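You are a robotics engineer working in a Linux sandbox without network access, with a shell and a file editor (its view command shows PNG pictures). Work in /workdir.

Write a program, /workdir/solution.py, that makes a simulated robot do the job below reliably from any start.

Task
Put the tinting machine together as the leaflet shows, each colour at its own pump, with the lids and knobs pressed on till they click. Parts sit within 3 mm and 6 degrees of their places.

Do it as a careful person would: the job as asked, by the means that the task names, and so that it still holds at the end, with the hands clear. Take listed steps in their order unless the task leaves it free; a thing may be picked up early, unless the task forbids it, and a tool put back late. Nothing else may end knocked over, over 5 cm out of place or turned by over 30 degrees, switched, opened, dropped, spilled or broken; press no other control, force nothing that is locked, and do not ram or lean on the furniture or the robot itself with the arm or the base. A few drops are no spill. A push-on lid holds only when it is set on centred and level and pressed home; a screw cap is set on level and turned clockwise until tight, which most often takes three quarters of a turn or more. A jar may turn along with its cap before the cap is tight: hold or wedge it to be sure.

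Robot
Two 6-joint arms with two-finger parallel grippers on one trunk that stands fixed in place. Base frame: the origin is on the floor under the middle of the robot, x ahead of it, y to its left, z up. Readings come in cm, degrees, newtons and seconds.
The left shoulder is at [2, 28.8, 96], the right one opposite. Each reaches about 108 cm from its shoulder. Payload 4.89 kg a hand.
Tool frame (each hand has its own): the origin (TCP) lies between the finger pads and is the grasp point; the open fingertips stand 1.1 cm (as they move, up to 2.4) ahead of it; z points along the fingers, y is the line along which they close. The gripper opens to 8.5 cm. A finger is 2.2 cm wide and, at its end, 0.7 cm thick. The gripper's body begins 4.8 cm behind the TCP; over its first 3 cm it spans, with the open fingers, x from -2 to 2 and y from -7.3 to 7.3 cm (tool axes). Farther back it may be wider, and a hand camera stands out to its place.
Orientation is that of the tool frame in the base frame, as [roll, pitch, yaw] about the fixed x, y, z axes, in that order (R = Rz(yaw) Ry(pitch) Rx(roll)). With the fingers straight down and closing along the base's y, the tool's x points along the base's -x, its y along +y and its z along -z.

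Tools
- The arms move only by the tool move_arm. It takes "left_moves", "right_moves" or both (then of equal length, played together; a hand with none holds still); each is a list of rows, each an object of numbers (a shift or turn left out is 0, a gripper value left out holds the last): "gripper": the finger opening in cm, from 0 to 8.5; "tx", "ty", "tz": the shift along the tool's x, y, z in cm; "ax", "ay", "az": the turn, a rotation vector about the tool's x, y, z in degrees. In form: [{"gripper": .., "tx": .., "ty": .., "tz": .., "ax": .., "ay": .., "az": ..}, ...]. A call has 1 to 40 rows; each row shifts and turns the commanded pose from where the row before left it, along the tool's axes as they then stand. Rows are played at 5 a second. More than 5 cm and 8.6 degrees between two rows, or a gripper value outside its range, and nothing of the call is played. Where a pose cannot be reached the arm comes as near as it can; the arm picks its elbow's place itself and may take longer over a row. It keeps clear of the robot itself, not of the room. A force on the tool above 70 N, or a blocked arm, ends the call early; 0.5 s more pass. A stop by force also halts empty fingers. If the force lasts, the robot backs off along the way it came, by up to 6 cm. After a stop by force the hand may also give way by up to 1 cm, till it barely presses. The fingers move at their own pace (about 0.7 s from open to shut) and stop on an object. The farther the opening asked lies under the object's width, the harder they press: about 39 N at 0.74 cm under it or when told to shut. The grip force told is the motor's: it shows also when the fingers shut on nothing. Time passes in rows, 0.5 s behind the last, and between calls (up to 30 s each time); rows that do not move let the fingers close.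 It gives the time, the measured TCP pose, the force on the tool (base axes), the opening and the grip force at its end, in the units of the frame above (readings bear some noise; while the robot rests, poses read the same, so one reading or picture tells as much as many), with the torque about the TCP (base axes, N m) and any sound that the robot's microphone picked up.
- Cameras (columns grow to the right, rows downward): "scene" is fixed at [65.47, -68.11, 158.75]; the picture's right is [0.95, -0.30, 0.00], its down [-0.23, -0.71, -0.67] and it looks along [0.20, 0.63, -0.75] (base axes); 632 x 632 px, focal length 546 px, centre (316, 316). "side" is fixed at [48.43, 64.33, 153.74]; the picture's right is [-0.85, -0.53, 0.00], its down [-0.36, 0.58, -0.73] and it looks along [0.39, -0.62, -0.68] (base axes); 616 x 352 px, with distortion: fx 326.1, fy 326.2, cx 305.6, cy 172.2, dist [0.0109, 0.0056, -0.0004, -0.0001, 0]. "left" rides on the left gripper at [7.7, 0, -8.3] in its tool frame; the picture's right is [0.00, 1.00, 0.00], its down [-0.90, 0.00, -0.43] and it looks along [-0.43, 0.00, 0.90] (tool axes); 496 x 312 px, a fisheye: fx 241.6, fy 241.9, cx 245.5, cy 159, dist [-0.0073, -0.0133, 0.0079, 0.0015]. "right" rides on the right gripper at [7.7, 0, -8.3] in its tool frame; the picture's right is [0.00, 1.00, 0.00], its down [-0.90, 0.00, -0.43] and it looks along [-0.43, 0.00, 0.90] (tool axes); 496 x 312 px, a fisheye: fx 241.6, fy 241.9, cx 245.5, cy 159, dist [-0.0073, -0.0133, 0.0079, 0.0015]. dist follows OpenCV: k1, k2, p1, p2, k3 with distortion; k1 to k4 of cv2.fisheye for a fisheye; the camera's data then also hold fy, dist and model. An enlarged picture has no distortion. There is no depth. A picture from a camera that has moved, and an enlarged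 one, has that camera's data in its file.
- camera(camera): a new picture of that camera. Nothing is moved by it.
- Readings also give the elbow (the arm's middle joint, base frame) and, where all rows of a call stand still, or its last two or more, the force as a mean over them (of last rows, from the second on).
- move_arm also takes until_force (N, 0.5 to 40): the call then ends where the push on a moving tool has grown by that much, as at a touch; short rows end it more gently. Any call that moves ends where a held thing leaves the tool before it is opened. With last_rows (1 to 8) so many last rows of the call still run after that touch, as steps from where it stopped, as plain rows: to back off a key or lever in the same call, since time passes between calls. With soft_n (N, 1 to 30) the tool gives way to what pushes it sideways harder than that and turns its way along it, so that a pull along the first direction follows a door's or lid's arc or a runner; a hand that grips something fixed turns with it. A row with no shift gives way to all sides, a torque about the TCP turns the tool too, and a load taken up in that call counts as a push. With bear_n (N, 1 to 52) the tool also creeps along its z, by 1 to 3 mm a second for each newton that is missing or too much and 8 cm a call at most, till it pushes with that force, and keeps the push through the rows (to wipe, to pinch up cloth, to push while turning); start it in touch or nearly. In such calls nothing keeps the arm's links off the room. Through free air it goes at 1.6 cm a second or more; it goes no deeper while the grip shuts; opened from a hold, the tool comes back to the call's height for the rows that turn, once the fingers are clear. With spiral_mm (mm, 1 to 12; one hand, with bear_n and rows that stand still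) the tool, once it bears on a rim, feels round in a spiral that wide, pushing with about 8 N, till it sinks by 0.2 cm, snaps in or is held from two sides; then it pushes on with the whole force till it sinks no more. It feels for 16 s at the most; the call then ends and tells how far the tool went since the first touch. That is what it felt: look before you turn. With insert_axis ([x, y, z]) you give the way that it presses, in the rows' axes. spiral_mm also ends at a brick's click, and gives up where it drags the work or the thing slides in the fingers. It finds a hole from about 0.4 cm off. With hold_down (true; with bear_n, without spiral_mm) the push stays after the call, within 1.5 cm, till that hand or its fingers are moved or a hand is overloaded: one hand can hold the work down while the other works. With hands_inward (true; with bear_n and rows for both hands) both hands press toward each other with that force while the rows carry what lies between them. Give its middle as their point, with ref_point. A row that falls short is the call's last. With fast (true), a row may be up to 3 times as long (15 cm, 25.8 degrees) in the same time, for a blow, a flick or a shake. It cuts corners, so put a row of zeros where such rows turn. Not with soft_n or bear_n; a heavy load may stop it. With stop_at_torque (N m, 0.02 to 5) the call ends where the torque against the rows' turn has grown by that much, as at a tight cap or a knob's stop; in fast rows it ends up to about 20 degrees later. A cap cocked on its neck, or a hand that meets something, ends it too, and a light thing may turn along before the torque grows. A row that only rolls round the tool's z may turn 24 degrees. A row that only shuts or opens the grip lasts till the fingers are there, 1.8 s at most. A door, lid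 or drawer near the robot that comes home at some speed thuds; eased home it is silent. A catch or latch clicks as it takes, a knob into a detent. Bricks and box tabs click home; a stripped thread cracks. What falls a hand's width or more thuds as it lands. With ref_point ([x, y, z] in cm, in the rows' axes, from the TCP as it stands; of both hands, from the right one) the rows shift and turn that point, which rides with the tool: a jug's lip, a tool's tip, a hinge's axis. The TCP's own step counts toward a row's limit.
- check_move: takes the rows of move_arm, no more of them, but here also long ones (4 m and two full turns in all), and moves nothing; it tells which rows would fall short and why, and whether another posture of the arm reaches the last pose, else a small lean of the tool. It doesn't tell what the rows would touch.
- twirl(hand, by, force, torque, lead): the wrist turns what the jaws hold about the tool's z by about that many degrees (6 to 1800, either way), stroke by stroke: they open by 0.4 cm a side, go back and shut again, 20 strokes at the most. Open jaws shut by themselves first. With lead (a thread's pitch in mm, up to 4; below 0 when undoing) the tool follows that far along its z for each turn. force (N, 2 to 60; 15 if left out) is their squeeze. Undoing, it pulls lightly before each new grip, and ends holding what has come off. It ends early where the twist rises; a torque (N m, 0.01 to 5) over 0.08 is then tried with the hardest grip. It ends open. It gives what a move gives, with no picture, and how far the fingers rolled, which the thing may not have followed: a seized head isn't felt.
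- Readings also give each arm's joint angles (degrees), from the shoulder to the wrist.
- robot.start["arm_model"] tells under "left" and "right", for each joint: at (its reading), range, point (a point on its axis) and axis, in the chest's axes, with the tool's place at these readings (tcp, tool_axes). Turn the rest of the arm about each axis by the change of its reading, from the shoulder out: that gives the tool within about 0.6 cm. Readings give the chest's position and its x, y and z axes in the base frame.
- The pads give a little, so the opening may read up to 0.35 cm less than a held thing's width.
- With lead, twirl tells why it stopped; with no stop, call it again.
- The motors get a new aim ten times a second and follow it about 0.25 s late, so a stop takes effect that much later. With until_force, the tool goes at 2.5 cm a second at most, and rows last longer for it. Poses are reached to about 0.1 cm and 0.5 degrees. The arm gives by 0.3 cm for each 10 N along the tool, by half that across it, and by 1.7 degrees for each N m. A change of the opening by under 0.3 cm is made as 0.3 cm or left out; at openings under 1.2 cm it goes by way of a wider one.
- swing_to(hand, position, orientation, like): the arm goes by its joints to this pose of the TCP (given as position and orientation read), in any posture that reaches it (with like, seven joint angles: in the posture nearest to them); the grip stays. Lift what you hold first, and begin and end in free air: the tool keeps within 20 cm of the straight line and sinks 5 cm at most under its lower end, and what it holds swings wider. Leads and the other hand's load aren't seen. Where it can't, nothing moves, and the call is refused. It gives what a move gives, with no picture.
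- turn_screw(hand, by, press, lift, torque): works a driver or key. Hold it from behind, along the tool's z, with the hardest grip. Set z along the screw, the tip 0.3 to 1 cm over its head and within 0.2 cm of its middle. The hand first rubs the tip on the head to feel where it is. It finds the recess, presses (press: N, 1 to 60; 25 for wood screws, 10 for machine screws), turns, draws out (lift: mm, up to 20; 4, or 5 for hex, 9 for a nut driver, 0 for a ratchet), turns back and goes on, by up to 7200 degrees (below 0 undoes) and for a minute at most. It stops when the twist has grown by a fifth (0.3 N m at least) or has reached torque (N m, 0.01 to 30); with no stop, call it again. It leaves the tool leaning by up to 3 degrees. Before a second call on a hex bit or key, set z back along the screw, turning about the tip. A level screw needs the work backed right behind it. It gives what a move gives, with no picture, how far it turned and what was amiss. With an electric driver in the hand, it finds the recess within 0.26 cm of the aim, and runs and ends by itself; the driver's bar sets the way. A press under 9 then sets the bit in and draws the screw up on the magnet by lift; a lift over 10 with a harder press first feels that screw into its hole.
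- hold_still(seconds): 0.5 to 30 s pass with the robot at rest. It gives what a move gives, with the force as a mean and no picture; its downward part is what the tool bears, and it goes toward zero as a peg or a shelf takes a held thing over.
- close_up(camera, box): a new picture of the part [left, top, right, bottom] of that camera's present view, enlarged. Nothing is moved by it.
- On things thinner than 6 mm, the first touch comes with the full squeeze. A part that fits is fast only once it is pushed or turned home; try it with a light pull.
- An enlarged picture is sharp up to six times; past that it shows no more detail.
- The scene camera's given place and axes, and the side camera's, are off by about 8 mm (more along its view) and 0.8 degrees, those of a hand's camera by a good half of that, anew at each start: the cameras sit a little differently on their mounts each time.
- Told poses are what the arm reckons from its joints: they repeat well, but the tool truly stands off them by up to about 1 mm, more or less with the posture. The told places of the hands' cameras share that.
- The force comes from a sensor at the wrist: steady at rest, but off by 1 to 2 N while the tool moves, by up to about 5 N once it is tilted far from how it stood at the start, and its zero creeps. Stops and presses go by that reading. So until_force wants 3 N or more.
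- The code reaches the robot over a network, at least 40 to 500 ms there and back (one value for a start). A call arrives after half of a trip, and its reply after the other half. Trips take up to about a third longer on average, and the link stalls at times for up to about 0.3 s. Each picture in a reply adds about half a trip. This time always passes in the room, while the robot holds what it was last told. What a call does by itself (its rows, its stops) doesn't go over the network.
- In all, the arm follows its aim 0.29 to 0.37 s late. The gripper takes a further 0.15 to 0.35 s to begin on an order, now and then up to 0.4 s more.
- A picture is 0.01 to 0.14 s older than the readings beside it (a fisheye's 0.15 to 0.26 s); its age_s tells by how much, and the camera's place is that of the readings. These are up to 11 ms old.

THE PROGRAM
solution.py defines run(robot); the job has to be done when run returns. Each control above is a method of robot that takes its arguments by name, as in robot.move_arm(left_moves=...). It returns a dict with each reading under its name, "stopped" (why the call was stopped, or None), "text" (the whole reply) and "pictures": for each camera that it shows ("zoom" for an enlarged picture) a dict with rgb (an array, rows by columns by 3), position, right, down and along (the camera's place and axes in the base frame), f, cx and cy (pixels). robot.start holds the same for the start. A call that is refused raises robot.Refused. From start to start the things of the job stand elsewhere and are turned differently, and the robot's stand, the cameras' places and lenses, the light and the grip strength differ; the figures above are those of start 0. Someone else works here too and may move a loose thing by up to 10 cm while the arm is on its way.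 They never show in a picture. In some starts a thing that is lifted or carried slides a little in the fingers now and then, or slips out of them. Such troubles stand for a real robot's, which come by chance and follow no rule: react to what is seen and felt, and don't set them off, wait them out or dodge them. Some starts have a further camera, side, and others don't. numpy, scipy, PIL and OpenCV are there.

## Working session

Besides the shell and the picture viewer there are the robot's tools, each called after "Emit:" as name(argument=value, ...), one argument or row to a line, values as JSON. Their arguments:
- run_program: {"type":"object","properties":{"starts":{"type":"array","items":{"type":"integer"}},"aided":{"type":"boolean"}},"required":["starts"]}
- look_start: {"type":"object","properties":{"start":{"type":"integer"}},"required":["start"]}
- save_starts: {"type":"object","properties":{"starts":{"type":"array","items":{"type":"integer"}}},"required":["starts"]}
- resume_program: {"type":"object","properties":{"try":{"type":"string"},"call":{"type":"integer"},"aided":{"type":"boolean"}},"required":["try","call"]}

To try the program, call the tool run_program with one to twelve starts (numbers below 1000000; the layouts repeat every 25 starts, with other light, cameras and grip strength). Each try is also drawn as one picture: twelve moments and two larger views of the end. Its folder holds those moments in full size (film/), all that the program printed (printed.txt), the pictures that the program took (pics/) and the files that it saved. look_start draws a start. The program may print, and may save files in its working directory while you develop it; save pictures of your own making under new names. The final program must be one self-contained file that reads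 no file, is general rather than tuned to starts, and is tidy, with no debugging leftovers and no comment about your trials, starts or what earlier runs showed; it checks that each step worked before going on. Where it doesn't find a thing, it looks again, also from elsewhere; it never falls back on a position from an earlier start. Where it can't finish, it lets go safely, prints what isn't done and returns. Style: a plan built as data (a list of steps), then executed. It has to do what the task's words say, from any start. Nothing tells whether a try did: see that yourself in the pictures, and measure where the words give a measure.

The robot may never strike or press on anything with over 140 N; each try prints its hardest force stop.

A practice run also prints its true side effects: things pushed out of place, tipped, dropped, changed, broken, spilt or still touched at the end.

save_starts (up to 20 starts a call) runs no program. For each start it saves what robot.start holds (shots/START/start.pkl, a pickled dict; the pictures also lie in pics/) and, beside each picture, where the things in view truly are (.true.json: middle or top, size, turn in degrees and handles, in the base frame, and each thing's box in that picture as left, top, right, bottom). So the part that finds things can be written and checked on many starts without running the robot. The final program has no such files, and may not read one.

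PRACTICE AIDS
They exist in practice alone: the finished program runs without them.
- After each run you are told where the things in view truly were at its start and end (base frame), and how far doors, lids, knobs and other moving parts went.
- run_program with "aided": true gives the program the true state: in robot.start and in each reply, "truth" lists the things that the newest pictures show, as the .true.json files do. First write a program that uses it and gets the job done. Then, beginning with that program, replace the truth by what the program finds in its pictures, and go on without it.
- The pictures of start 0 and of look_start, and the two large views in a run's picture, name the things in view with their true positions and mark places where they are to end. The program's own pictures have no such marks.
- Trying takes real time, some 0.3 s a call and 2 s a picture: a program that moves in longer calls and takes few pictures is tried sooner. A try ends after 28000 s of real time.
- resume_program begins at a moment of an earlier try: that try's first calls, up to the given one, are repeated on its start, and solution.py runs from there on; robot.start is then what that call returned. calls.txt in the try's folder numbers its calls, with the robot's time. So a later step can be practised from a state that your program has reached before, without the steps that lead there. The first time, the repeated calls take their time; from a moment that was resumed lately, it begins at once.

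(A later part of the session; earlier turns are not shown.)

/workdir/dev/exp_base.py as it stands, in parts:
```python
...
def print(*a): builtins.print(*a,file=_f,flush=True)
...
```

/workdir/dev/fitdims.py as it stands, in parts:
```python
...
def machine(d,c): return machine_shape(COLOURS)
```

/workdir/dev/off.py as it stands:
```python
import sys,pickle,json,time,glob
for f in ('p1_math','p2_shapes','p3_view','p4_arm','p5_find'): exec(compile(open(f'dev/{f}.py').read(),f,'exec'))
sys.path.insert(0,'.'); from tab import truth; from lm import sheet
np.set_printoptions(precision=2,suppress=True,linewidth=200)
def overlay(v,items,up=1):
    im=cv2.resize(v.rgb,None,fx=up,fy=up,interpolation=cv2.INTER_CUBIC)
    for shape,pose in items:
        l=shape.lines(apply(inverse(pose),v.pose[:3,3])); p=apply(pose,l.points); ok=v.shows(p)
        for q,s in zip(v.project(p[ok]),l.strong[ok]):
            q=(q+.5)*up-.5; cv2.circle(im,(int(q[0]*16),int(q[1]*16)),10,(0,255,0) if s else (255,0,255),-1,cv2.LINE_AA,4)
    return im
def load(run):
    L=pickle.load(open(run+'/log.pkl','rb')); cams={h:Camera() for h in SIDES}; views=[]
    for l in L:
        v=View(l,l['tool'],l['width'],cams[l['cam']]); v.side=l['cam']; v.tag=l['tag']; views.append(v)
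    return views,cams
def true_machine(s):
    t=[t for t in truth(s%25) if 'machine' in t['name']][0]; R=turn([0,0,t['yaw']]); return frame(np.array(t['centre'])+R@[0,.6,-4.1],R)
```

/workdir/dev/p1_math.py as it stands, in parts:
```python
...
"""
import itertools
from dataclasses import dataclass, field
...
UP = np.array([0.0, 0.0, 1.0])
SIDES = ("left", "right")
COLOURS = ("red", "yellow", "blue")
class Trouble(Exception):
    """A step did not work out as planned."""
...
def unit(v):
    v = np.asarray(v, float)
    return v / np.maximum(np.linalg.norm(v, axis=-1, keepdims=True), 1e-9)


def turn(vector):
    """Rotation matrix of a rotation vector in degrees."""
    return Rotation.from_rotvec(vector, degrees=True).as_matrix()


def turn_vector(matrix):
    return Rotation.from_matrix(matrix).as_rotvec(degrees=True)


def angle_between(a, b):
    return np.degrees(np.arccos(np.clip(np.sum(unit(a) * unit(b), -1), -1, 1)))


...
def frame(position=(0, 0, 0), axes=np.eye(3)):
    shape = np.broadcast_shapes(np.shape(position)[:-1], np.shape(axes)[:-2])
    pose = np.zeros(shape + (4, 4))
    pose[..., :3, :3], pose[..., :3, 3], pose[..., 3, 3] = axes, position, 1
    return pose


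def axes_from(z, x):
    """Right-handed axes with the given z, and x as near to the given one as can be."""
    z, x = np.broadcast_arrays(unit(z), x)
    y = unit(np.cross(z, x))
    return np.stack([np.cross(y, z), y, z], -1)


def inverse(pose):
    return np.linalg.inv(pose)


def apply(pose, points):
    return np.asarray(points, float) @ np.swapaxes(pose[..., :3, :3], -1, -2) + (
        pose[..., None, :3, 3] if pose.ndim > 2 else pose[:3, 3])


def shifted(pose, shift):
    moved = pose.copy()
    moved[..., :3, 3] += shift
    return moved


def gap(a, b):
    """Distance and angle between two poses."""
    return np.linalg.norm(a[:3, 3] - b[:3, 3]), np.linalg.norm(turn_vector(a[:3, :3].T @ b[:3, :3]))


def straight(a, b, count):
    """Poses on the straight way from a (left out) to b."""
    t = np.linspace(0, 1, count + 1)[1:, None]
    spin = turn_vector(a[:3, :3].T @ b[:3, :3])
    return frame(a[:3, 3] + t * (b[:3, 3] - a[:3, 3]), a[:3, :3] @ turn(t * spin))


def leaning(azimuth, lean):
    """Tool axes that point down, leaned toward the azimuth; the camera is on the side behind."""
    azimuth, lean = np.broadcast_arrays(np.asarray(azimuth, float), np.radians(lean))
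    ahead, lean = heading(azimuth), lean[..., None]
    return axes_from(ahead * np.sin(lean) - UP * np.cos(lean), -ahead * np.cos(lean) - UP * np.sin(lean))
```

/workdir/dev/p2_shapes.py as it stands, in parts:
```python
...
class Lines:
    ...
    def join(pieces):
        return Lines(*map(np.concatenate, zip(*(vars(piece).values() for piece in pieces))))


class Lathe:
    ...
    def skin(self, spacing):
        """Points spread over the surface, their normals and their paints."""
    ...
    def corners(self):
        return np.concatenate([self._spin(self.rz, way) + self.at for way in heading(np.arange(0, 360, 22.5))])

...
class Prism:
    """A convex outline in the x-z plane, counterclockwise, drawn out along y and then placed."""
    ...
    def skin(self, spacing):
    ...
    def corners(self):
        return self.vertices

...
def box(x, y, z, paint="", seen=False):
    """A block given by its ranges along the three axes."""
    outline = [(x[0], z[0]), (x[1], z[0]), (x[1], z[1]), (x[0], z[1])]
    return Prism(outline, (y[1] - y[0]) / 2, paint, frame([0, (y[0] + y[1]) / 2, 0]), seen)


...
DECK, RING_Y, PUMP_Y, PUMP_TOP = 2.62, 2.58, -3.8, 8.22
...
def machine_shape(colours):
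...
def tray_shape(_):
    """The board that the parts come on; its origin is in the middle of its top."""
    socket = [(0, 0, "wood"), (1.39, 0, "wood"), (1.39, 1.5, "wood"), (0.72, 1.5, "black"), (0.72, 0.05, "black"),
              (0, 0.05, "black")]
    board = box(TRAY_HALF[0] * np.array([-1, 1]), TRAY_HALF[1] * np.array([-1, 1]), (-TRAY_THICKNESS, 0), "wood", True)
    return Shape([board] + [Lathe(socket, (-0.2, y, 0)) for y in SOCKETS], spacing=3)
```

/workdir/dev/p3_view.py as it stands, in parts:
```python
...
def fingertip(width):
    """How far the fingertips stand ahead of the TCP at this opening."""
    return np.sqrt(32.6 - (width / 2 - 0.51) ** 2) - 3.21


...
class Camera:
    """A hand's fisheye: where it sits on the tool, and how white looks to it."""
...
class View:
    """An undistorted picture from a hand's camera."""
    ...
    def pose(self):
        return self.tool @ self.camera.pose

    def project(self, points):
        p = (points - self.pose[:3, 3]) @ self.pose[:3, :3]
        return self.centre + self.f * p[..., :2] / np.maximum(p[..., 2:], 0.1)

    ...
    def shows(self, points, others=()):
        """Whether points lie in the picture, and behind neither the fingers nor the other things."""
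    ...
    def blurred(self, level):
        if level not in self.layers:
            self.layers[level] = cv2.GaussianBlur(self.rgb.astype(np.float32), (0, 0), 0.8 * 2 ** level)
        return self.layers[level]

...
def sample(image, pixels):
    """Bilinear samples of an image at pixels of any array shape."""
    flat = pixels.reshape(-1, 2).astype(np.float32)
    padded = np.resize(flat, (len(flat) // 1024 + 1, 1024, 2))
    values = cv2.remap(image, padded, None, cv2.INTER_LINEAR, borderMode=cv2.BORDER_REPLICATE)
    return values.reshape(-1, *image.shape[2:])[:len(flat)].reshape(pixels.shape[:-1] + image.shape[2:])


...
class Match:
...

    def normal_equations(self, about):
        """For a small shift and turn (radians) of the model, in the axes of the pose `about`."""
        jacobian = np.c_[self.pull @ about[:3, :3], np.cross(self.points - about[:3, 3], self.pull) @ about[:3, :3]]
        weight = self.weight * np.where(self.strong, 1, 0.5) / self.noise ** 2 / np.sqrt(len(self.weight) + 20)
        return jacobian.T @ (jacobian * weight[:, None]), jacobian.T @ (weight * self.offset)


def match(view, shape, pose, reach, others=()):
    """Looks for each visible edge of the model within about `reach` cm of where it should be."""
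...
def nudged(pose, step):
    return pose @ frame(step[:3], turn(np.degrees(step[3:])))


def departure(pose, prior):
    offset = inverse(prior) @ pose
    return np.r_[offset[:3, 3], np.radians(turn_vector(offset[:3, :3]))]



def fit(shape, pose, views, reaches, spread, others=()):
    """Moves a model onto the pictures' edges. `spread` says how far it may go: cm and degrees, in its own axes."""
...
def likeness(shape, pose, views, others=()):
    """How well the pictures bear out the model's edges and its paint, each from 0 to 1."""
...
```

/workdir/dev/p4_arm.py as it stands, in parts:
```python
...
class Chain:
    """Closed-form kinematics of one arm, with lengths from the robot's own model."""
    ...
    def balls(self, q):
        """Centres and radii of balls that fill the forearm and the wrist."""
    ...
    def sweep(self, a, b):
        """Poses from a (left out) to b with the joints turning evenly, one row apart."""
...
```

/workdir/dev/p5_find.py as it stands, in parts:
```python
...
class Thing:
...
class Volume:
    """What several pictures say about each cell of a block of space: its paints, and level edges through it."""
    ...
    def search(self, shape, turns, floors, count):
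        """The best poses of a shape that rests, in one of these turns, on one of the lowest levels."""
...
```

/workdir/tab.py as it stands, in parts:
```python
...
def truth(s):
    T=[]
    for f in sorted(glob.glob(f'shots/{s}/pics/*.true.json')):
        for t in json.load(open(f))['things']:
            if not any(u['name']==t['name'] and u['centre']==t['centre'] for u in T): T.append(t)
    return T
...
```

```bash
cd /workdir; cat >> dev/p5_find.py <<'EOF'


def calibrate(camera, machine, views, height_spread):
    """Finds the camera's true place on the hand together with the machine's pose."""
    priors = machine.pose, Camera.NOMINAL
    stiffness = np.r_[3, 3, height_spread, np.radians([0.05, 0.05, 10]), 0.5, 0.5, 0.8, np.radians([0.6] * 3)] ** -2.0
    for reach in (0.8, 0.6, 0.6, 0.5, 0.4, 0.3, 0.3, 0.2, 0.2, 0.15, 0.1, 0.07, 0.05, 0.05):
        matrix = np.diag(stiffness)
        pull = -stiffness * np.r_[departure(machine.pose, priors[0]), departure(camera.pose, priors[1])]
        for view in views:
            found = match(view, machine.shape, machine.pose, reach)
            if found:
                h, g = found.normal_equations(machine.pose, view.pose)
                matrix, pull = matrix + h, pull + g
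        step = np.linalg.solve(matrix, pull)
        machine.pose, camera.pose = nudged(machine.pose, step[:6]), nudged(camera.pose, -step[6:])
    deck = apply(machine.pose, [(x, y, DECK) for x in (-12.8, -4.5, 4.5, 12.8) for y in (-1.5, 0, 1.5, 3, 4.5)])
    camera.white = np.median(np.concatenate(
        [sample(view.blurred(1), view.project(deck[view.shows(deck, [machine])])) for view in views]), 0)
    for view in views:
        view.layers.clear()


def attitudes(tilt, directions, spins=(0,)):
    """Turns that tilt a thing toward so many directions, spun about its own axis."""
    return [turn(UP * a) @ turn([0, tilt, 0]) @ turn(UP * spin)
            for a in np.arange(directions) * 360 / directions for spin in spins]


@dataclass
class Kind:
    make: object
    colours: tuple
    turns: list            # the ways it may lie about


KINDS = dict(
    canister=Kind(canister_shape, COLOURS, attitudes(0, 1) + attitudes(16, 8) + attitudes(90, 16) + attitudes(180, 1)),
    lid=Kind(lid_shape, ("",) * 3, attitudes(0, 1) + attitudes(14, 6) + attitudes(180, 1)),
    paddle=Kind(paddle_shape, ("",) * 3, attitudes(0, 1, range(0, 90, 15)) + attitudes(90, 30, (45,))),
    plunger=Kind(plunger_shape, COLOURS, attitudes(0, 1) + attitudes(84, 24) + attitudes(180, 1)),
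    knob=Kind(knob_shape, ("",) * 3, attitudes(0, 1) + attitudes(45, 8) + attitudes(90, 12) + attitudes(180, 1)))


def views_of(pose, shape, views, others):
    """The few views that show most of a thing, largest."""
    points = apply(pose, shape.corners[::5])
    shares = [view.shows(points, others).mean() for view in views]
    sizes = [share ** 3 * view.f / np.linalg.norm(view.pose[:3, 3] - pose[:3, 3]) for share, view in zip(shares, views)]
    return [views[k] for k in np.argsort(sizes)[::-1][:4] if shares[k] > 0.4]
EOF
python - <<'EOF'
s=open('/workdir/dev/p3_view.py').read()
s=s.replace('''    def normal_equations(self, about):
        """For a small shift and turn (radians) of the model, in the axes of the pose `about`."""
        jacobian = np.c_[self.pull @ about[:3, :3], np.cross(self.points - about[:3, 3], self.pull) @ about[:3, :3]]
''','''    def normal_equations(self, *frames):
        """For a small shift and turn (radians) of the model in the axes of each of the frames."""
        jacobian = np.hstack([column @ about[:3, :3] for about in frames
                              for column in (self.pull, np.cross(self.points - about[:3, 3], self.pull))])
''')
open('/workdir/dev/p3_view.py','w').write(s)
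EOF
cat > dev/t6.py <<'EOF'
exec(open('dev/off.py').read())
def prep(run):
    s=int(run.split('start')[1]); views,cams=load(run); T=true_machine(s)
    M=Thing('machine','',machine_shape(COLOURS),T)
    for h in SIDES:
        M.pose=shifted(T,[.4,-.4,0]); calibrate(cams[h],M,[v for v in views if v.tag=='machine' and v.side==h],.02)
    return s,views,cams,M
if __name__=='__main__':
  for run in sys.argv[1:]:
    s,views,cams,M=prep(run); t=time.time(); m=M.pose[:3,3]
    print(s,departure(M.pose,true_machine(s))[:3],likeness(M.shape,M.pose,views))
    V=Volume(views,m+[-20,-60,-.9],m+[32,56,12.5],.4,[M]); print('vol',time.time()-t)
    TT=truth(s%25)
    for k,K in KINDS.items():
        for c in dict.fromkeys(K.colours):
            t=time.time(); sh=K.make(c); C=V.search(sh,K.turns,3,5 if c else 12); t1=time.time(); out=[]
            tr=[x for x in TT if k in x['name'] and c in x['name'] and not(k=='canister' and 'lid' in x['name'])]
            for a,p in C:
                vs=views_of(p,sh,views,[M]); p=fit(sh,p,vs,(.5,.4,.3,.2,.15,.1,.07),np.array([1,1,1,15,15,15.]),[M]); e,pa=likeness(sh,p,vs,[M])
                mid=apply(p,sh.middle); d=[np.linalg.norm(mid-x['centre']) for x in tr]; x=tr[np.argmin(d)]; dt=abs(angle_between(p[:3,2],UP)-x['tilt'])
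                out.append(f"{a:.2f}/{e:.2f}/{pa:.2f}"+(f"[{min(d):.2f},{dt:.0f}]" if min(d)<2 else ''))
            print(' ',k,c,f'{t1-t:.1f}s {time.time()-t1:.1f}s',' '.join(out))
EOF
python dev/t6.py runs/006_start0 runs/007_start15
```

```text
0 [-0.03 -0.01 -0.  ] (np.float64(0.5711907137752983), np.float64(0.9308620629827852))
vol 1.2645912170410156
  canister red 0.7s 0.4s 1.24/0.48/0.98[0.14,1] 1.19/0.47/0.98[0.40,180] 0.57/0.16/0.00 0.56/0.23/0.01 0.55/0.20/0.79
  canister yellow 0.7s 0.3s 1.06/0.65/0.96[0.14,0] 1.04/0.59/0.96[0.10,180] 0.65/0.16/0.00 0.65/0.17/0.00 0.57/0.16/0.00
  canister blue 0.7s 0.4s 0.70/0.47/0.94[0.05,0] 0.67/0.36/0.93[0.30,178] 0.65/0.16/0.00 0.65/0.17/0.00 0.56/0.23/0.00
  lid  0.2s 0.9s 0.91/0.47/0.98[0.06,1] 0.78/0.48/0.97[0.22,1] 0.77/0.50/0.96[0.12,0] 0.68/0.38/0.98[0.33,176] 0.67/0.40/0.96[0.24,178] 0.62/0.34/0.91[0.36,153] 0.26/0.08/0.33 0.26/0.13/0.26 0.26/0.06/0.11 0.24/0.11/0.27 0.24/0.11/0.30 0.24/0.07/0.12
  paddle  1.0s 1.0s 0.90/0.60/0.98[0.19,0] 0.86/0.62/0.99[0.18,1] 0.74/0.52/0.96[0.04,0] 0.58/0.20/0.52 0.54/0.20/0.89 0.54/0.19/0.59 0.52/0.26/0.41 0.51/0.10/0.51 0.51/0.12/0.41 0.50/0.12/0.59 0.50/0.19/0.78 0.50/0.14/0.75
  plunger red 0.7s 0.1s 0.74/0.16/0.00 0.70/0.12/0.38 0.58/0.49/0.95[0.20,1] 0.51/0.14/0.36 0.48/0.35/0.00
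  plunger yellow 0.7s 0.2s 0.74/0.16/0.00 0.70/0.12/0.38 0.63/0.50/0.92[0.21,0] 0.51/0.14/0.36 0.48/0.39/0.32
  plunger blue 0.7s 0.2s 0.74/0.16/0.00 0.70/0.12/0.38 0.65/0.54/0.93[0.13,3] 0.51/0.14/0.36 0.48/0.35/0.00
  knob  0.4s 0.3s 1.16/0.70/0.96[0.55,2] 1.15/0.72/0.97[1.06,3] 1.10/0.71/0.97[0.94,7] 1.07/0.70/0.96[0.66,8] 1.03/0.54/0.96[0.25,11] 1.01/0.57/0.97[0.11,5] 1.01/0.38/0.98[0.65,31] 0.93/0.44/0.91[0.15,3] 0.92/0.48/0.90[0.12,4] 0.92/0.57/0.96[0.13,10] 0.89/0.49/0.98[1.22,61] 0.88/0.32/0.96[0.84,89]
15 [ 0.06  0.01 -0.  ] (np.float64(0.41946071772433124), np.float64(0.7338073162237088))
vol 1.2388677597045898
  canister red 0.6s 0.1s 0.56/0.11/0.00 0.56/0.10/0.00 0.53/0.15/0.00 0.52/0.14/0.00 0.44/0.26/0.56
  canister yellow 0.6s 0.1s 0.56/0.11/0.00 0.56/0.10/0.00 0.53/0.15/0.00 0.52/0.14/0.00 0.45/0.21/0.41
  canister blue 0.7s 0.1s 0.56/0.11/0.00 0.56/0.10/0.00 0.53/0.15/0.00 0.53/0.30/0.94 0.52/0.14/0.00
  lid  0.2s 0.6s 0.71/0.51/0.98 0.59/0.66/0.98 0.54/0.52/0.95 0.48/0.45/0.96 0.30/0.22/0.52 0.28/0.25/0.55[0.32,3] 0.27/0.13/0.38[0.54,13] 0.24/0.23/0.53 0.23/0.18/0.34 0.22/0.18/0.58[0.27,179] 0.22/0.15/0.27[0.59,168] 0.22/0.14/0.23
  paddle  0.9s 0.7s 0.85/0.57/1.00[0.18,0] 0.69/0.54/0.91[0.10,0] 0.60/0.13/0.58 0.58/0.44/0.94[0.01,0] 0.50/0.21/0.83 0.45/0.13/0.79 0.43/0.12/0.48 0.43/0.12/0.26 0.42/0.11/0.32 0.41/0.09/0.31 0.40/0.15/0.79 0.40/0.11/0.78
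  plunger red 0.6s 0.3s 0.47/0.16/0.32 0.46/0.26/0.14 0.43/0.24/0.37 0.43/0.08/0.16 0.43/0.07/0.36
  plunger yellow 0.6s 0.3s 0.64/0.39/0.92[0.10,2] 0.47/0.16/0.32 0.43/0.24/0.37 0.43/0.08/0.16 0.43/0.07/0.36
  plunger blue 0.6s 0.3s 0.47/0.16/0.32 0.46/0.26/0.14 0.43/0.08/0.16 0.43/0.49/0.89[0.07,1] 0.43/0.07/0.36
  knob  0.3s 0.4s 1.05/0.43/0.96[0.29,7] 1.03/0.42/0.94[0.26,16] 1.01/0.41/0.96[0.37,14] 1.00/0.45/0.97[0.22,7] 0.99/0.45/0.95[0.38,11] 0.99/0.43/0.94[0.43,14] 0.97/0.40/0.95[0.81,26] 0.92/0.45/0.95[0.21,12] 0.89/0.42/0.90[0.64,15] 0.89/0.36/0.96[0.76,63] 0.87/0.32/0.97[0.65,78] 0.87/0.44/0.94[0.72,33]
```

```bash
cd /workdir; cat > dev/t7.py <<'EOF'
exec(open('dev/off.py').read())
for run in sorted(glob.glob('runs/00[67]_*')):
    s=int(run.split('start')[1]); views,cams=load(run); T=true_machine(s); out=[]
    M=Thing('machine','',machine_shape(COLOURS),T)
    for h in SIDES:
        vs=[v for v in views if v.tag=='machine' and v.side==h]
        M.pose=shifted(T,[.4,-.4,0]); calibrate(cams[h],M,vs,.02); d=departure(cams[h].pose,Camera.NOMINAL); d[3:]*=57.3
        out.append(f"{departure(M.pose,T)[:2]} {d} {np.array(likeness(M.shape,M.pose,vs))} {[round(float(likeness(M.shape,M.pose,[v])[0]),2) for v in vs]}")
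    print(s,' || '.join(out))
EOF
python dev/t7.py
```

```text
0 [ 0.06 -0.02] [ 0.17 -0.12 -0.08  0.14 -0.78  0.01] [0.67 0.94] [0.65, 0.7, 0.64] || [-0.03 -0.01] [ 0.02 -0.1  -0.03  0.04  0.19  0.22] [0.71 0.93] [0.7, 0.72, 0.7]
4 [-0.   -0.13] [ 0.38 -0.14 -0.24  0.18 -0.15  0.08] [0.66 0.93] [0.64, 0.65, 0.66] || [-0.05 -0.05] [ 0.07 -0.14 -1.11 -0.42 -0.26  0.15] [0.65 0.92] [0.62, 0.64, 0.66]
10 [ 0.03 -0.01] [ 0.22 -0.08  0.33 -0.77 -0.13 -0.05] [0.63 0.92] [0.65, 0.59, 0.66] || [0.04 0.03] [-0.09  0.46  0.14  0.2   0.37  0.01] [0.61 0.92] [0.59, 0.57, 0.65]
12 [-6.39  3.99] [ 17.43  12.86   6.31   5.22 -44.92  91.94] [0.05 0.7 ] [0.05, 0.05, 0.03] || [-0.04 -0.02] [-0.2   0.41 -0.27  0.25  0.53 -0.16] [nan nan] [nan, nan, nan]
14 [ 0.05 -0.04] [-0.02 -0.29  0.48 -0.07  0.3  -0.02] [nan nan] [nan, nan, nan] || [-0.67  0.06] [ 2.15 -0.22 -0.67 -0.01 -4.17  7.87] [0.57 0.93] [0.66, 0.4, 0.64]
15 [-3.24  0.51] [ 10.34   3.27   1.11   1.87 -21.75  41.02] [0.11 0.75] [0.14, 0.09, 0.11] || [0.06 0.01] [-0.    0.01  0.12 -0.14  0.34  0.24] [0.67 0.94] [0.68, 0.67, 0.65]
18 [0.04 0.02] [-0.18 -0.43 -0.28  0.48 -0.54 -0.2 ] [0.64 0.92] [0.64, 0.68, 0.6] || [-8.12 28.99] [ 56.67  49.26  29.35  15.18 -58.2  106.38] [0. 0.] [0.0, 0.0, 0.0]
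19 [-0.01 -0.03] [-0.07 -0.12 -0.22 -0.11 -0.14 -0.06] [0.69 0.91] [0.69, 0.67, 0.7] || [ 0.42 -0.12] [-1.59 -0.16  0.19  0.12  3.54 -6.46] [0.54 0.9 ] [0.58, 0.47, 0.57]
2 [-0.04  0.03] [-0.   -0.73  0.58 -0.52 -0.39  0.75] [0.71 0.9 ] [0.71, 0.69, 0.71] || [ 3.91 -1.86] [ 10.33   3.18   1.79   0.33 -21.5   42.25] [0.12 0.72] [0.11, 0.1, 0.17]
24 [0.07 0.07] [ 0.59 -0.53  0.45 -0.78 -0.98 -0.49] [0.57 0.93] [0.57, 0.62, 0.51] || [2.26 1.98] [  4.43   1.97   2.03  -1.29 -13.72  21.01] [0.3  0.86] [0.34, 0.19, 0.36]
29 [-0.58 -0.1 ] [ 1.54 -0.11 -1.16  0.05 -3.6   7.06] [0.49 0.95] [0.52, 0.38, 0.57] || [ 0.7  -0.11] [-1.86 -0.15  1.53  0.19  4.55 -8.84] [nan nan] [nan, nan, nan]
38 [-0.53  0.01] [ 1.83  0.11 -1.1   0.09 -3.48  6.85] [0.52 0.95] [0.57, 0.4, 0.62] || [-0.33  0.05] [ 0.93 -0.08  0.76  0.34 -2.02  4.47] [nan nan] [nan, nan, nan]
6 [-1.97  2.96] [ -8.47   2.12   1.91  -0.61  17.34 -37.7 ] [0.14 0.74] [0.12, 0.11, 0.2] || [0.01 0.02] [ 0.77 -0.04 -0.69 -0.31 -0.68 -0.32] [nan nan] [nan, nan, nan]
9 [-3.81  0.87] [ 11.85   4.11   1.39   2.03 -25.16  47.91] [0.09 0.68] [0.11, 0.08, 0.07] || [0.09 0.04] [ 0.04  0.53 -0.09  0.34 -0.29 -0.21] [0.73 0.94] [0.73, 0.72, 0.72]
numpy/_core/fromnumeric.py:3860: RuntimeWarning: Mean of empty slice.
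  return _methods._mean(a, axis=axis, dtype=dtype,
numpy/_core/_methods.py:136: RuntimeWarning: invalid value encountered in divide
  ret = um.true_divide(
```

```bash
cd /workdir; python - <<'EOF'
s=open('/workdir/dev/p5_find.py').read()
s=s.replace("pull = -stiffness * np.r_[departure(machine.pose, priors[0]), departure(camera.pose, priors[1])]","pull = stiffness * np.r_[-departure(machine.pose, priors[0]), departure(camera.pose, priors[1])]").replace("(x, y, DECK) for x in","(x, y, DECK + 0.1) for x in")
open('/workdir/dev/p5_find.py','w').write(s)
EOF
python dev/t7.py
```

```text
0 [ 0.06 -0.02] [ 0.15 -0.12 -0.08  0.14 -0.73 -0.  ] [0.67 0.94] [0.65, 0.7, 0.64] || [-0.03 -0.01] [ 0.02 -0.1  -0.03  0.04  0.18  0.21] [0.71 0.93] [0.7, 0.72, 0.7]
4 [-0.   -0.13] [ 0.37 -0.14 -0.24  0.17 -0.12  0.05] [0.66 0.93] [0.65, 0.65, 0.66] || [-0.05 -0.05] [ 0.06 -0.14 -1.11 -0.4  -0.23  0.12] [0.65 0.92] [0.63, 0.64, 0.66]
10 [ 0.03 -0.01] [ 0.21 -0.06  0.33 -0.73 -0.11 -0.05] [0.63 0.92] [0.65, 0.59, 0.65] || [0.04 0.03] [-0.08  0.45  0.13  0.18  0.34  0.01] [0.61 0.92] [0.59, 0.57, 0.65]
12 [-0.06  0.03] [-0.35 -0.07  0.72  0.28 -0.01  0.46] [0.7  0.94] [0.7, 0.68, 0.72] || [-0.05 -0.02] [-0.17  0.4  -0.27  0.22  0.45 -0.11] [0.69 0.94] [0.7, 0.67, 0.69]
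14 [ 0.05 -0.04] [-0.01 -0.29  0.48 -0.06  0.28 -0.01] [0.7  0.94] [0.69, 0.71, 0.7] || [-0.06 -0.08] [ 0.1  -0.35 -0.79  0.17 -0.28  0.48] [0.71 0.94] [0.71, 0.68, 0.72]
15 [ 0.02 -0.05] [ 0.12 -0.12 -0.27 -0.06 -0.42  0.44] [0.68 0.94] [0.67, 0.68, 0.7] || [0.06 0.01] [ 0.    0.02  0.12 -0.14  0.32  0.23] [0.67 0.93] [0.68, 0.67, 0.65]
18 [0.04 0.02] [-0.2  -0.43 -0.28  0.48 -0.48 -0.21] [0.64 0.92] [0.64, 0.68, 0.6] || [ 0.01 -0.02] [ 0.31  0.26  0.79 -0.12 -0.27  0.12] [0.72 0.93] [0.75, 0.71, 0.71]
19 [-0.02 -0.04] [-0.06 -0.11 -0.22 -0.1  -0.18 -0.01] [0.69 0.91] [0.69, 0.67, 0.7] || [-0.08 -0.06] [ 0.06 -0.22  0.18  0.03  0.25 -0.35] [0.64 0.91] [0.64, 0.64, 0.63]
2 [-0.06  0.01] [-0.07 -0.72  0.58 -0.51 -0.23  0.53] [0.71 0.89] [0.71, 0.69, 0.71] || [ 0.09 -0.06] [ 0.02 -0.27 -0.03  0.01 -0.09  0.51] [0.65 0.91] [0.62, 0.64, 0.68]
24 [0.09 0.05] [ 0.46 -0.47  0.47 -0.67 -0.67 -0.66] [0.57 0.93] [0.58, 0.62, 0.51] || [0.08 0.05] [ 0.03  0.16  0.79 -0.84 -0.94  0.07] [0.59 0.94] [0.56, 0.63, 0.58]
29 [-0.04 -0.08] [-0.4  -0.17 -1.15 -0.05  0.18  0.15] [0.61 0.96] [0.58, 0.59, 0.63] || [-0.01 -0.05] [ 0.36 -0.24  1.54  0.02 -0.03 -0.06] [0.67 0.96] [0.66, 0.64, 0.7]
38 [0.02 0.04] [-0.11 -0.01 -1.1  -0.05  0.27 -0.15] [0.67 0.95] [0.63, 0.67, 0.69] || [-0.  0.] [-0.11 -0.1   0.71  0.41  0.09  0.38] [0.66 0.96] [0.67, 0.64, 0.66]
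6 [-0.01  0.04] [-0.22 -0.09  0.7   0.25  0.48 -0.14] [0.64 0.85] [0.67, 0.61, 0.63] || [0.02 0.03] [ 0.72 -0.04 -0.69 -0.27 -0.56 -0.36] [0.6  0.84] [0.62, 0.57, 0.59]
9 [-0.05 -0.02] [-0.11 -0.18 -0.36 -0.08 -0.17  0.11] [0.73 0.94] [0.7, 0.73, 0.73] || [0.09 0.04] [ 0.04  0.52 -0.09  0.31 -0.27 -0.2 ] [0.73 0.93] [0.73, 0.72, 0.72]
```

```bash
cd /workdir; cat >> dev/p4_arm.py <<'EOF'


@functools.cache
def hand_points(width):
    """Points over the gripper's surface in the tool frame, and how far each should stay from things."""
    half, tip = width / 2, fingertip(width)
    finger = [(half, tip), (half, tip - 3.8), (half + 1.35, tip - 3.8), (half + 0.8, tip)]
    knuckle = [(half + 1.35, tip - 3.8), (min(half + 0.2, 3), tip - 4.4), (2, -10), (4.4, -10), (6.3 + width / 8, -7),
               (half + 3.1, tip - 4.6)]
    sides = [frame(axes=turn(UP * a)) for a in (90, -90)]
    groups = ([Prism(finger, 1.1, "", side) for side in sides],
              [Prism(knuckle, 1.9, "", side) for side in sides]
              + [box((-2, 2), (-3.8, 3.8), (-8, -4.8)), box((-5.3, 3.8), (-2.6, 2.6), (-12, -8)),
                 box((3.8, 9.4), (-2.4, 2.4), (-11.4, -8))])
    fingers, body = (np.concatenate([np.r_[s.vertices, s.points[::skip], s.skin(spacing)[0]] for s in solids])
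                     for solids, skip, spacing in zip(groups, (1, 2), (0.8, 1.8)))
    return np.r_[fingers, body], np.r_[np.full(len(fingers), 0.1), np.full(len(body), 0.6)]


class Hand:
    """Drives one arm and takes pictures with its camera."""

    def __init__(self, robot, side):
        self.robot, self.side = robot, side
        self.chain, self.camera = Chain(robot.start, side), Camera()
        self.holding = self.held = None
        self.sounds = []
        self.note(robot.start)

    def note(self, reply):
        axes = Rotation.from_euler("xyz", reply[self.side + "_orientation"], degrees=True).as_matrix()
        self.pose = frame(reply[self.side + "_position"], axes)
        self.width = min(reply[self.side + "_gripper_width"], 8.5)
        self.force = np.array(reply[self.side + "_contact_force"])
        self.stopped = reply.get("stopped")
        self.sounds += [str(reply["heard"])] if reply.get("heard") else []
        if self.holding:
            self.holding.pose = self.pose @ self.held

    def play(self, poses, grip=None, rest=2, **options):
        """Goes through the poses, which lie one row apart. Returns whether it got to the end."""
        path = np.concatenate([self.pose[None], poses])
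        rows = [dict(zip(("tx", "ty", "tz", "ax", "ay", "az"), np.r_[step[:3, 3], turn_vector(step[:3, :3])].tolist()))
                for step in inverse(path[:-1]) @ path[1:]] + [{} for _ in range(rest)]
        if grip is not None:
            rows[0]["gripper"] = float(np.clip(grip, 0, 8.5))
        for first in range(0, len(rows), 40):
            self.note(self.robot.move_arm(**{self.side + "_moves": rows[first:first + 40]}, **options))
            if self.stopped:
                return False
        return True

    def slide(self, goal, step=2.0, **options):
        """Goes straight to a pose, by so many cm a row."""
        distance, angle = gap(self.pose, goal)
        return self.play(straight(self.pose, goal, int(max(distance / step, angle / 5)) + 1), **options)

    def settle(self, goal):
        """Takes out what is left of the way to a pose close by."""
        for _ in range(3):
            distance, angle = gap(self.pose, goal)
            if distance < 0.055 and angle < 0.6:
                return
            self.slide(goal, 1.0)

    def grip(self, width):
        self.play(np.empty((0, 4, 4)), grip=width, rest=1)

    def picture(self, target, half_angle):
        """An enlarged picture about a point."""
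        x, y, z = apply(inverse(self.pose @ self.camera.pose), target)
        lens = self.robot.start["pictures"][self.side]
        size, half = np.array(lens["rgb"].shape[1::-1]), lens["f"] * np.radians(half_angle) * np.array([1, 0.75])
        middle = np.array([lens["cx"], lens["cy"]]) + lens["f"] * np.arctan2(np.hypot(x, y), z) * unit([x, y])
        middle = np.clip(middle, half / 2, size - half / 2)
        corners = np.r_[np.maximum(middle - half, 0), np.minimum(middle + half, size)].astype(int).tolist()
        reply = self.robot.close_up(camera=self.side, box=corners)
        return View(reply["pictures"]["zoom"], self.pose, self.width, self.camera)

    def viewpoints(self, eye, target, azimuth, lean):
        """Poses within reach that have the camera near a place and the target in clear view, best first."""
        back, swing, more = (grid.ravel() for grid in np.meshgrid(
            np.arange(0, 40, 1.5), np.arange(-60, 61, 15), np.arange(-10, 36, 5)))
        axes = leaning(azimuth + swing, lean + more)
        eyes = eye + back[:, None] * unit((self.chain.base - eye) * [1, 1, 0])
        poses = frame(eyes - axes @ self.camera.pose[:3, 3], axes)
        aside = angle_between(target - eyes, axes @ [-0.17, 0, 1])
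        cost = back + 0.06 * np.abs(swing) + 0.15 * np.abs(more) + 0.4 * np.maximum(aside - 12, 0)
        order = np.argsort(cost)
        return poses[order[self.chain.joints(poses)[1][order]]]
EOF
sed -i 's/^import itertools/import functools\nimport itertools/' dev/p1_math.py
cat > dev/p6_bench.py <<'EOF'


# ------------------------------------------------------------------ the bench

WORK_AREA = np.array([[45, -40, 74], [110, 40, 98]])    # where the machine is looked for
TALLEST = 12.5                                           # no loose thing stands higher than this


class Bench:
    """What is known of the things on the bench, and ways for the hands among them."""

    def __init__(self):
        self.machine = Thing("machine", "", machine_shape(("",) * 3))
        self.tray = Thing("tray", "", tray_shape(""))
        self.parts = [Thing(name, colour, kind.make(colour)) for name, kind in KINDS.items() for colour in kind.colours]
        self.table = None
        self.floor = WORK_AREA[1, 2]    # the hands stay above this height

    def things(self, *leave_out):
        return [t for t in [self.machine, self.tray] + self.parts if t.pose is not None and t not in leave_out]

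    def room(self, points, *leave_out):
        """How far points are from the nearest thing or the table, up to 4 cm."""
        room = np.minimum(points[..., 2] - self.floor, 4)
        for thing in self.things(*leave_out):
            corners = apply(thing.pose, thing.shape.corners)
            near = np.all((points > corners.min(0) - 4) & (points < corners.max(0) + 4), -1)
            if near.any():
                room[near] = np.minimum(room[near], thing.distance(points[near]))
        return room

    def slack(self, hand, poses, width, *leave_out):
        """How much room the gripper and the arm have to spare at each pose; below zero where they lack it."""
        points, margins = hand_points(round(width, 1))
        joints, reached = hand.chain.joints(poses)
        centres, radii = hand.chain.balls(joints)
        under = centres - radii[:, None] * UP
        arm = np.minimum(self.room(under, *leave_out) - 1.0, 4).min(-1)
        for thing in self.things(self.tray, *leave_out):
            arm = np.minimum(arm, (thing.distance(centres) - radii - 0.5).min(-1))
        return np.where(reached, np.minimum(arm, (self.room(apply(poses, points), *leave_out) - margins).min(-1)), -9)

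    def way(self, hand, goal, width):
        """Poses that lead from where the hand is to the goal, well clear of everything."""
        def raised(pose, lift):
            inward = unit((hand.chain.base - pose[:3, 3]) * [1, 1, 0])
            options = np.array([shifted(pose, lift * UP + back * inward) for back in range(0, 30)])
            return options[np.argmax(hand.chain.joints(options)[1])]

        def slack(poses):
            spare = np.minimum(*(self.slack(hand, poses, w, hand.holding) for w in (hand.width, width)))
            if hand.holding:
                load = apply(poses @ hand.held, hand.holding.shape.skin)
                spare = np.minimum(spare, self.room(load, hand.holding).min(-1) - 0.3)
            return np.where(hand.chain.joints(poses)[1], spare, 9)

        wanted, best = np.minimum(slack(np.array([hand.pose, goal])) - 0.3, 1.5), (-np.inf, None)
        level = max(hand.pose[2, 3], goal[2, 3])
        for lift in (None, 0, 3, 6, 10, 15, 22):
            stops = [hand.pose] + [raised(p, level + lift - p[2, 3]) for p in (hand.pose, goal) if lift is not None] + [goal]
            poses = np.concatenate([hand.chain.sweep(a, b) for a, b in zip(stops, stops[1:])])
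            dense = np.concatenate([straight(a, b, 4) for a, b in zip([hand.pose, *poses], poses)])
            away = np.array([np.linalg.norm(dense[:, :3, 3] - end[:3, 3], axis=1) for end in (hand.pose, goal)])
            spare = np.min(slack(dense) - np.minimum(wanted[:, None] + 0.2 * away, 1.5).min(0))
            if spare >= 0:
                return poses
            best = max(best, (spare, poses), key=lambda row: row[0])
        if best[0] < -1.3:
            raise Trouble("no clear way for the hand")
        return best[1]
EOF
cat > dev/p8_job.py <<'EOF'


class Job:
    def __init__(self, robot):
        self.hands = [Hand(robot, side) for side in SIDES]
        self.bench = Bench()
        self.views = []

    # -------------------------------------------------------------- getting about

    def park(self, hand):
        """Draws a hand back to its own side, out of the other's way."""
        rest = frame(hand.chain.base * [1, 1.25, 1] + [34, 0, 20], leaning(0, 0))
        if gap(hand.pose, rest)[0] > 2:
            hand.play(self.bench.way(hand, rest, hand.width), rest=0)

    def travel(self, hand, goal, width=None):
        for other in self.hands:
            if other is not hand:
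                self.park(other)
        if not hand.play(self.bench.way(hand, goal, hand.width if width is None else width), grip=width):
            raise Trouble("the hand was stopped on its way")

    def look(self, hand, eye, target, half_angle=32, azimuth=0, lean=0):
        """Takes the empty hand's camera to a place, or as near as it gets, for a picture of the target."""
        for pose in hand.viewpoints(np.array(eye, float), target, azimuth, lean)[:200]:
            if self.bench.slack(hand, pose[None], 8.5)[0] > 1.0:
                self.travel(hand, pose, 8.5)
                return hand.picture(target, half_angle)
        raise Trouble("no place to look from")

    def nearest_hand(self, point):
        return min(self.hands, key=lambda hand: np.linalg.norm(hand.chain.base - point))

    # -------------------------------------------------------------- surveying

    def find_machine(self, _=None):
        machine, (low, high) = self.bench.machine, WORK_AREA
        x, z = (low[0] + high[0]) / 2, high[2] + 24
        for y in (-4, 18, -24):
            target = np.array([x, y, low[2] + 8])
            view = self.look(self.nearest_hand(target), [x - 15, y, z], target, 36)
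            turns = turn(np.outer(np.arange(0, 360, 8), UP))
            _, pose = Volume([view], low, high, 1.0).search(machine.shape, turns, 12, 1)[0]
            pose = fit(machine.shape, pose, [view], (1.2, 1, 0.8, 0.6, 0.4, 0.3, 0.2, 0.1), [3, 3, 3, 1, 1, 8])
            if likeness(machine.shape, pose, [view])[0] > 0.35:
                machine.pose = frame(pose[:3, 3], axes_from(UP, pose[:3, 0]))
                self.bench.floor = pose[2, 3] + TALLEST
                return
        raise Trouble("the machine was not found")

    def calibrate_camera(self, hand):
        machine, side = self.bench.machine, np.sign(hand.chain.base[1])
        centre = apply(machine.pose, [0, 0, 1])
        views = [self.look(hand, centre + offset, centre, 34, azimuth, lean) for offset, azimuth, lean in (
            ([-4, 12 * side, 24], -60 * side, 5), ([-3, 3 * side, 25], 0, -10), ([-20, 0, 20], 0, 32),
            ([-7, -9 * side, 24], 45 * side, 10))]
        calibrate(hand.camera, machine, views, 2.0)
        return views
EOF
cat > dev/survey1.py <<'EOF'
import pickle,time
LOG=[]; _pic=Hand.picture; TAG=['wide']
def _p(self,target,half):
    v=_pic(self,target,half); LOG.append(dict(rgb=v.rgb,f=v.f,cx=v.centre[0]+.5,cy=v.centre[1]+.5,cam=self.side,tool=self.pose.copy(),width=self.width,tag=TAG[0])); return v
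Hand.picture=_p
def run(robot):
    j=Job(robot); l,r=j.hands; out=[]
    try:
        j.find_machine(); M=j.bench.machine; out.append(M.pose[:3,3].round(2).tolist())
        for h,rows in ((r,((2,3),(-10,-6),(-21,3),(-32,-6),(-43,3),(-52,-6))),(l,((13,3),(24,-6),(35,3),(45,-6)))):
            TAG[0]='machine'; vs=j.calibrate_camera(h); out.append(M.pose[:3,3].round(2).tolist()); TAG[0]='survey'
            m=M.pose[:3,3]
            for dy,dx in rows: j.look(h,m+[dx,dy,34],m+[3,dy,1])
    finally:
        pickle.dump(LOG,open('log.pkl','wb')); print(out)
EOF
cat dev/p1_math.py dev/p2_shapes.py dev/p3_view.py dev/p4_arm.py dev/p5_find.py dev/p6_bench.py dev/p8_job.py dev/survey1.py > solution.py; python -c "
exec(open('solution.py').read())
p,m=hand_points(5.2); print(p.shape,p.min(0),p.max(0))
st=pickle.load(open('shots/8/start.pkl','rb')); print({k:v for k,v in st['pictures']['left'].items() if k!='rgb'})"
```

```text
(924, 3) [ -5.3         -7.02215842 -12.        ] [9.4        7.02215842 2.10336993]
{'position': array([ 48.62,  20.26, 121.15]), 'right': array([1.3e-03, 1.0e+00, 3.0e-04]), 'down': array([ 0.9027, -0.0012,  0.4302]), 'along': array([ 4.302e-01, -3.000e-04, -9.027e-01]), 'f': 241.6, 'cx': 245.5, 'cy': 159.0, 'fy': 241.9, 'dist': array([-0.0073, -0.0133,  0.0079,  0.0015]), 'model': 'fisheye', 'age_s': 0.201}
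```

Emit:
run_program(
  starts=[25,26],
)

```text
start 25: the program ran to its end; ended at 73 s after 40 calls; force stops 0; side effects: none; picture: runs/010_start25/film.png
truly, at the start (base frame, cm): tinting machine middle [81.6, -3.0, 85.0], turned -90.0 degrees; red canister middle [86.6, 21.0, 84.7], turned -73.0 degrees; stirring paddle middle [97.9, -17.8, 82.1], turned -90.0 degrees; red plunger middle [90.7, -41.1, 84.2], turned -120.0 degrees; yellow canister middle [87.1, 33.2, 84.7], turned -90.0 degrees; stirring paddle middle [94.8, -12.0, 81.9], turned 163.0 degrees; yellow plunger middle [82.9, -42.2, 84.2], turned -156.0 degrees; blue canister middle [92.8, 12.1, 84.8], turned -85.0 degrees; stirring paddle middle [97.9, -33.7, 82.9], turned -92.0 degrees; blue plunger middle [71.5, -14.8, 84.2], turned -161.0 degrees; canister lid middle [76.5, 38.6, 81.3], turned -144.0 degrees; grey stirrer knob middle [70.7, -22.6, 81.8], turned -84.0 degrees; canister lid middle [73.2, 25.6, 81.6], turned -162.0 degrees; grey stirrer knob middle [76.3, -30.3, 81.8], turned -25.0 degrees; canister lid middle [76.8, 15.8, 81.6], turned -90.0 degrees; grey stirrer knob middle [72.4, -35.4, 81.8], turned 45.0 degrees
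truly, at the end (base frame, cm): tinting machine middle [81.6, -3.0, 85.0], turned -90.0 degrees; red canister middle [86.6, 21.0, 84.7], turned -73.0 degrees; stirring paddle middle [97.9, -17.8, 82.1], turned -90.0 degrees; red plunger middle [90.7, -41.1, 84.2], turned -120.0 degrees; yellow canister middle [87.1, 33.2, 84.7], turned -90.0 degrees; stirring paddle middle [94.8, -12.0, 81.9], turned 163.0 degrees; yellow plunger middle [82.9, -42.2, 84.2], turned -156.0 degrees; blue canister middle [92.8, 12.1, 84.8], turned -85.0 degrees; stirring paddle middle [97.9, -33.7, 82.9], turned -92.0 degrees; blue plunger middle [71.5, -14.8, 84.2], turned -161.0 degrees; canister lid middle [76.5, 38.6, 81.3], turned -144.0 degrees; grey stirrer knob middle [70.7, -22.6, 81.8], turned -84.0 degrees; canister lid middle [73.2, 25.6, 81.6], turned -162.0 degrees; grey stirrer knob middle [76.3, -30.3, 81.8], turned -25.0 degrees; canister lid middle [76.8, 15.8, 81.6], turned -90.0 degrees; grey stirrer knob middle [72.4, -35.4, 81.8], turned 45.0 degrees
[[82.53, -3.15, 80.31], [82.18, -3.02, 80.91], [82.2, -3.02, 80.93]]

start 26: the program ran to its end; ended at 74 s after 40 calls; force stops 0; side effects: none; picture: runs/010_start26/film.png
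truly, at the start (base frame, cm): tinting machine middle [66.6, 2.0, 85.0], turned -90.0 degrees; red canister middle [70.5, 30.2, 84.7], turned -74.0 degrees; stirring paddle middle [79.9, -14.0, 85.5], turned -157.0 degrees; red plunger middle [77.1, -6.2, 84.2], turned 47.0 degrees; yellow canister middle [71.3, 44.2, 84.3], turned 127.0 degrees; stirring paddle middle [74.9, -25.5, 85.7], turned 14.0 degrees; yellow plunger middle [56.8, -41.4, 81.0], turned 20.0 degrees; blue canister middle [79.5, 28.6, 84.8], turned -97.0 degrees; stirring paddle middle [72.0, -34.2, 85.7], turned 73.0 degrees; blue plunger middle [78.9, -32.5, 83.3], turned 71.0 degrees; canister lid middle [59.6, 42.9, 81.4], turned -127.0 degrees; grey stirrer knob middle [61.3, -19.9, 81.8], turned -179.0 degrees; canister lid middle [61.8, 29.6, 81.6], turned -90.0 degrees; grey stirrer knob middle [56.3, -24.9, 81.8], turned 139.0 degrees; canister lid middle [61.9, 22.4, 81.6], turned -179.0 degrees; grey stirrer knob middle [62.8, -32.2, 81.8], turned 140.0 degrees
truly, at the end (base frame, cm): tinting machine middle [66.6, 2.0, 85.0], turned -90.0 degrees; red canister middle [70.5, 30.2, 84.7], turned -74.0 degrees; stirring paddle middle [79.9, -14.0, 85.5], turned -157.0 degrees; red plunger middle [77.1, -6.2, 84.2], turned 47.0 degrees; yellow canister middle [71.3, 44.2, 84.3], turned 127.0 degrees; stirring paddle middle [74.9, -25.5, 85.7], turned 14.0 degrees; yellow plunger middle [56.8, -41.4, 81.0], turned 20.0 degrees; blue canister middle [79.5, 28.6, 84.8], turned -97.0 degrees; stirring paddle middle [72.0, -34.2, 85.7], turned 73.0 degrees; blue plunger middle [78.9, -32.5, 83.3], turned 71.0 degrees; canister lid middle [59.6, 42.9, 81.4], turned -127.0 degrees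; grey stirrer knob middle [61.3, -19.9, 81.8], turned -179.0 degrees; canister lid middle [61.8, 29.6, 81.6], turned -90.0 degrees; grey stirrer knob middle [56.3, -24.9, 81.8], turned 139.0 degrees; canister lid middle [61.9, 22.4, 81.6], turned -179.0 degrees; grey stirrer knob middle [62.8, -32.2, 81.8], turned 140.0 degrees
[[68.08, 2.3, 80.88], [67.2, 1.98, 80.89], [67.19, 1.95, 80.92]]
```

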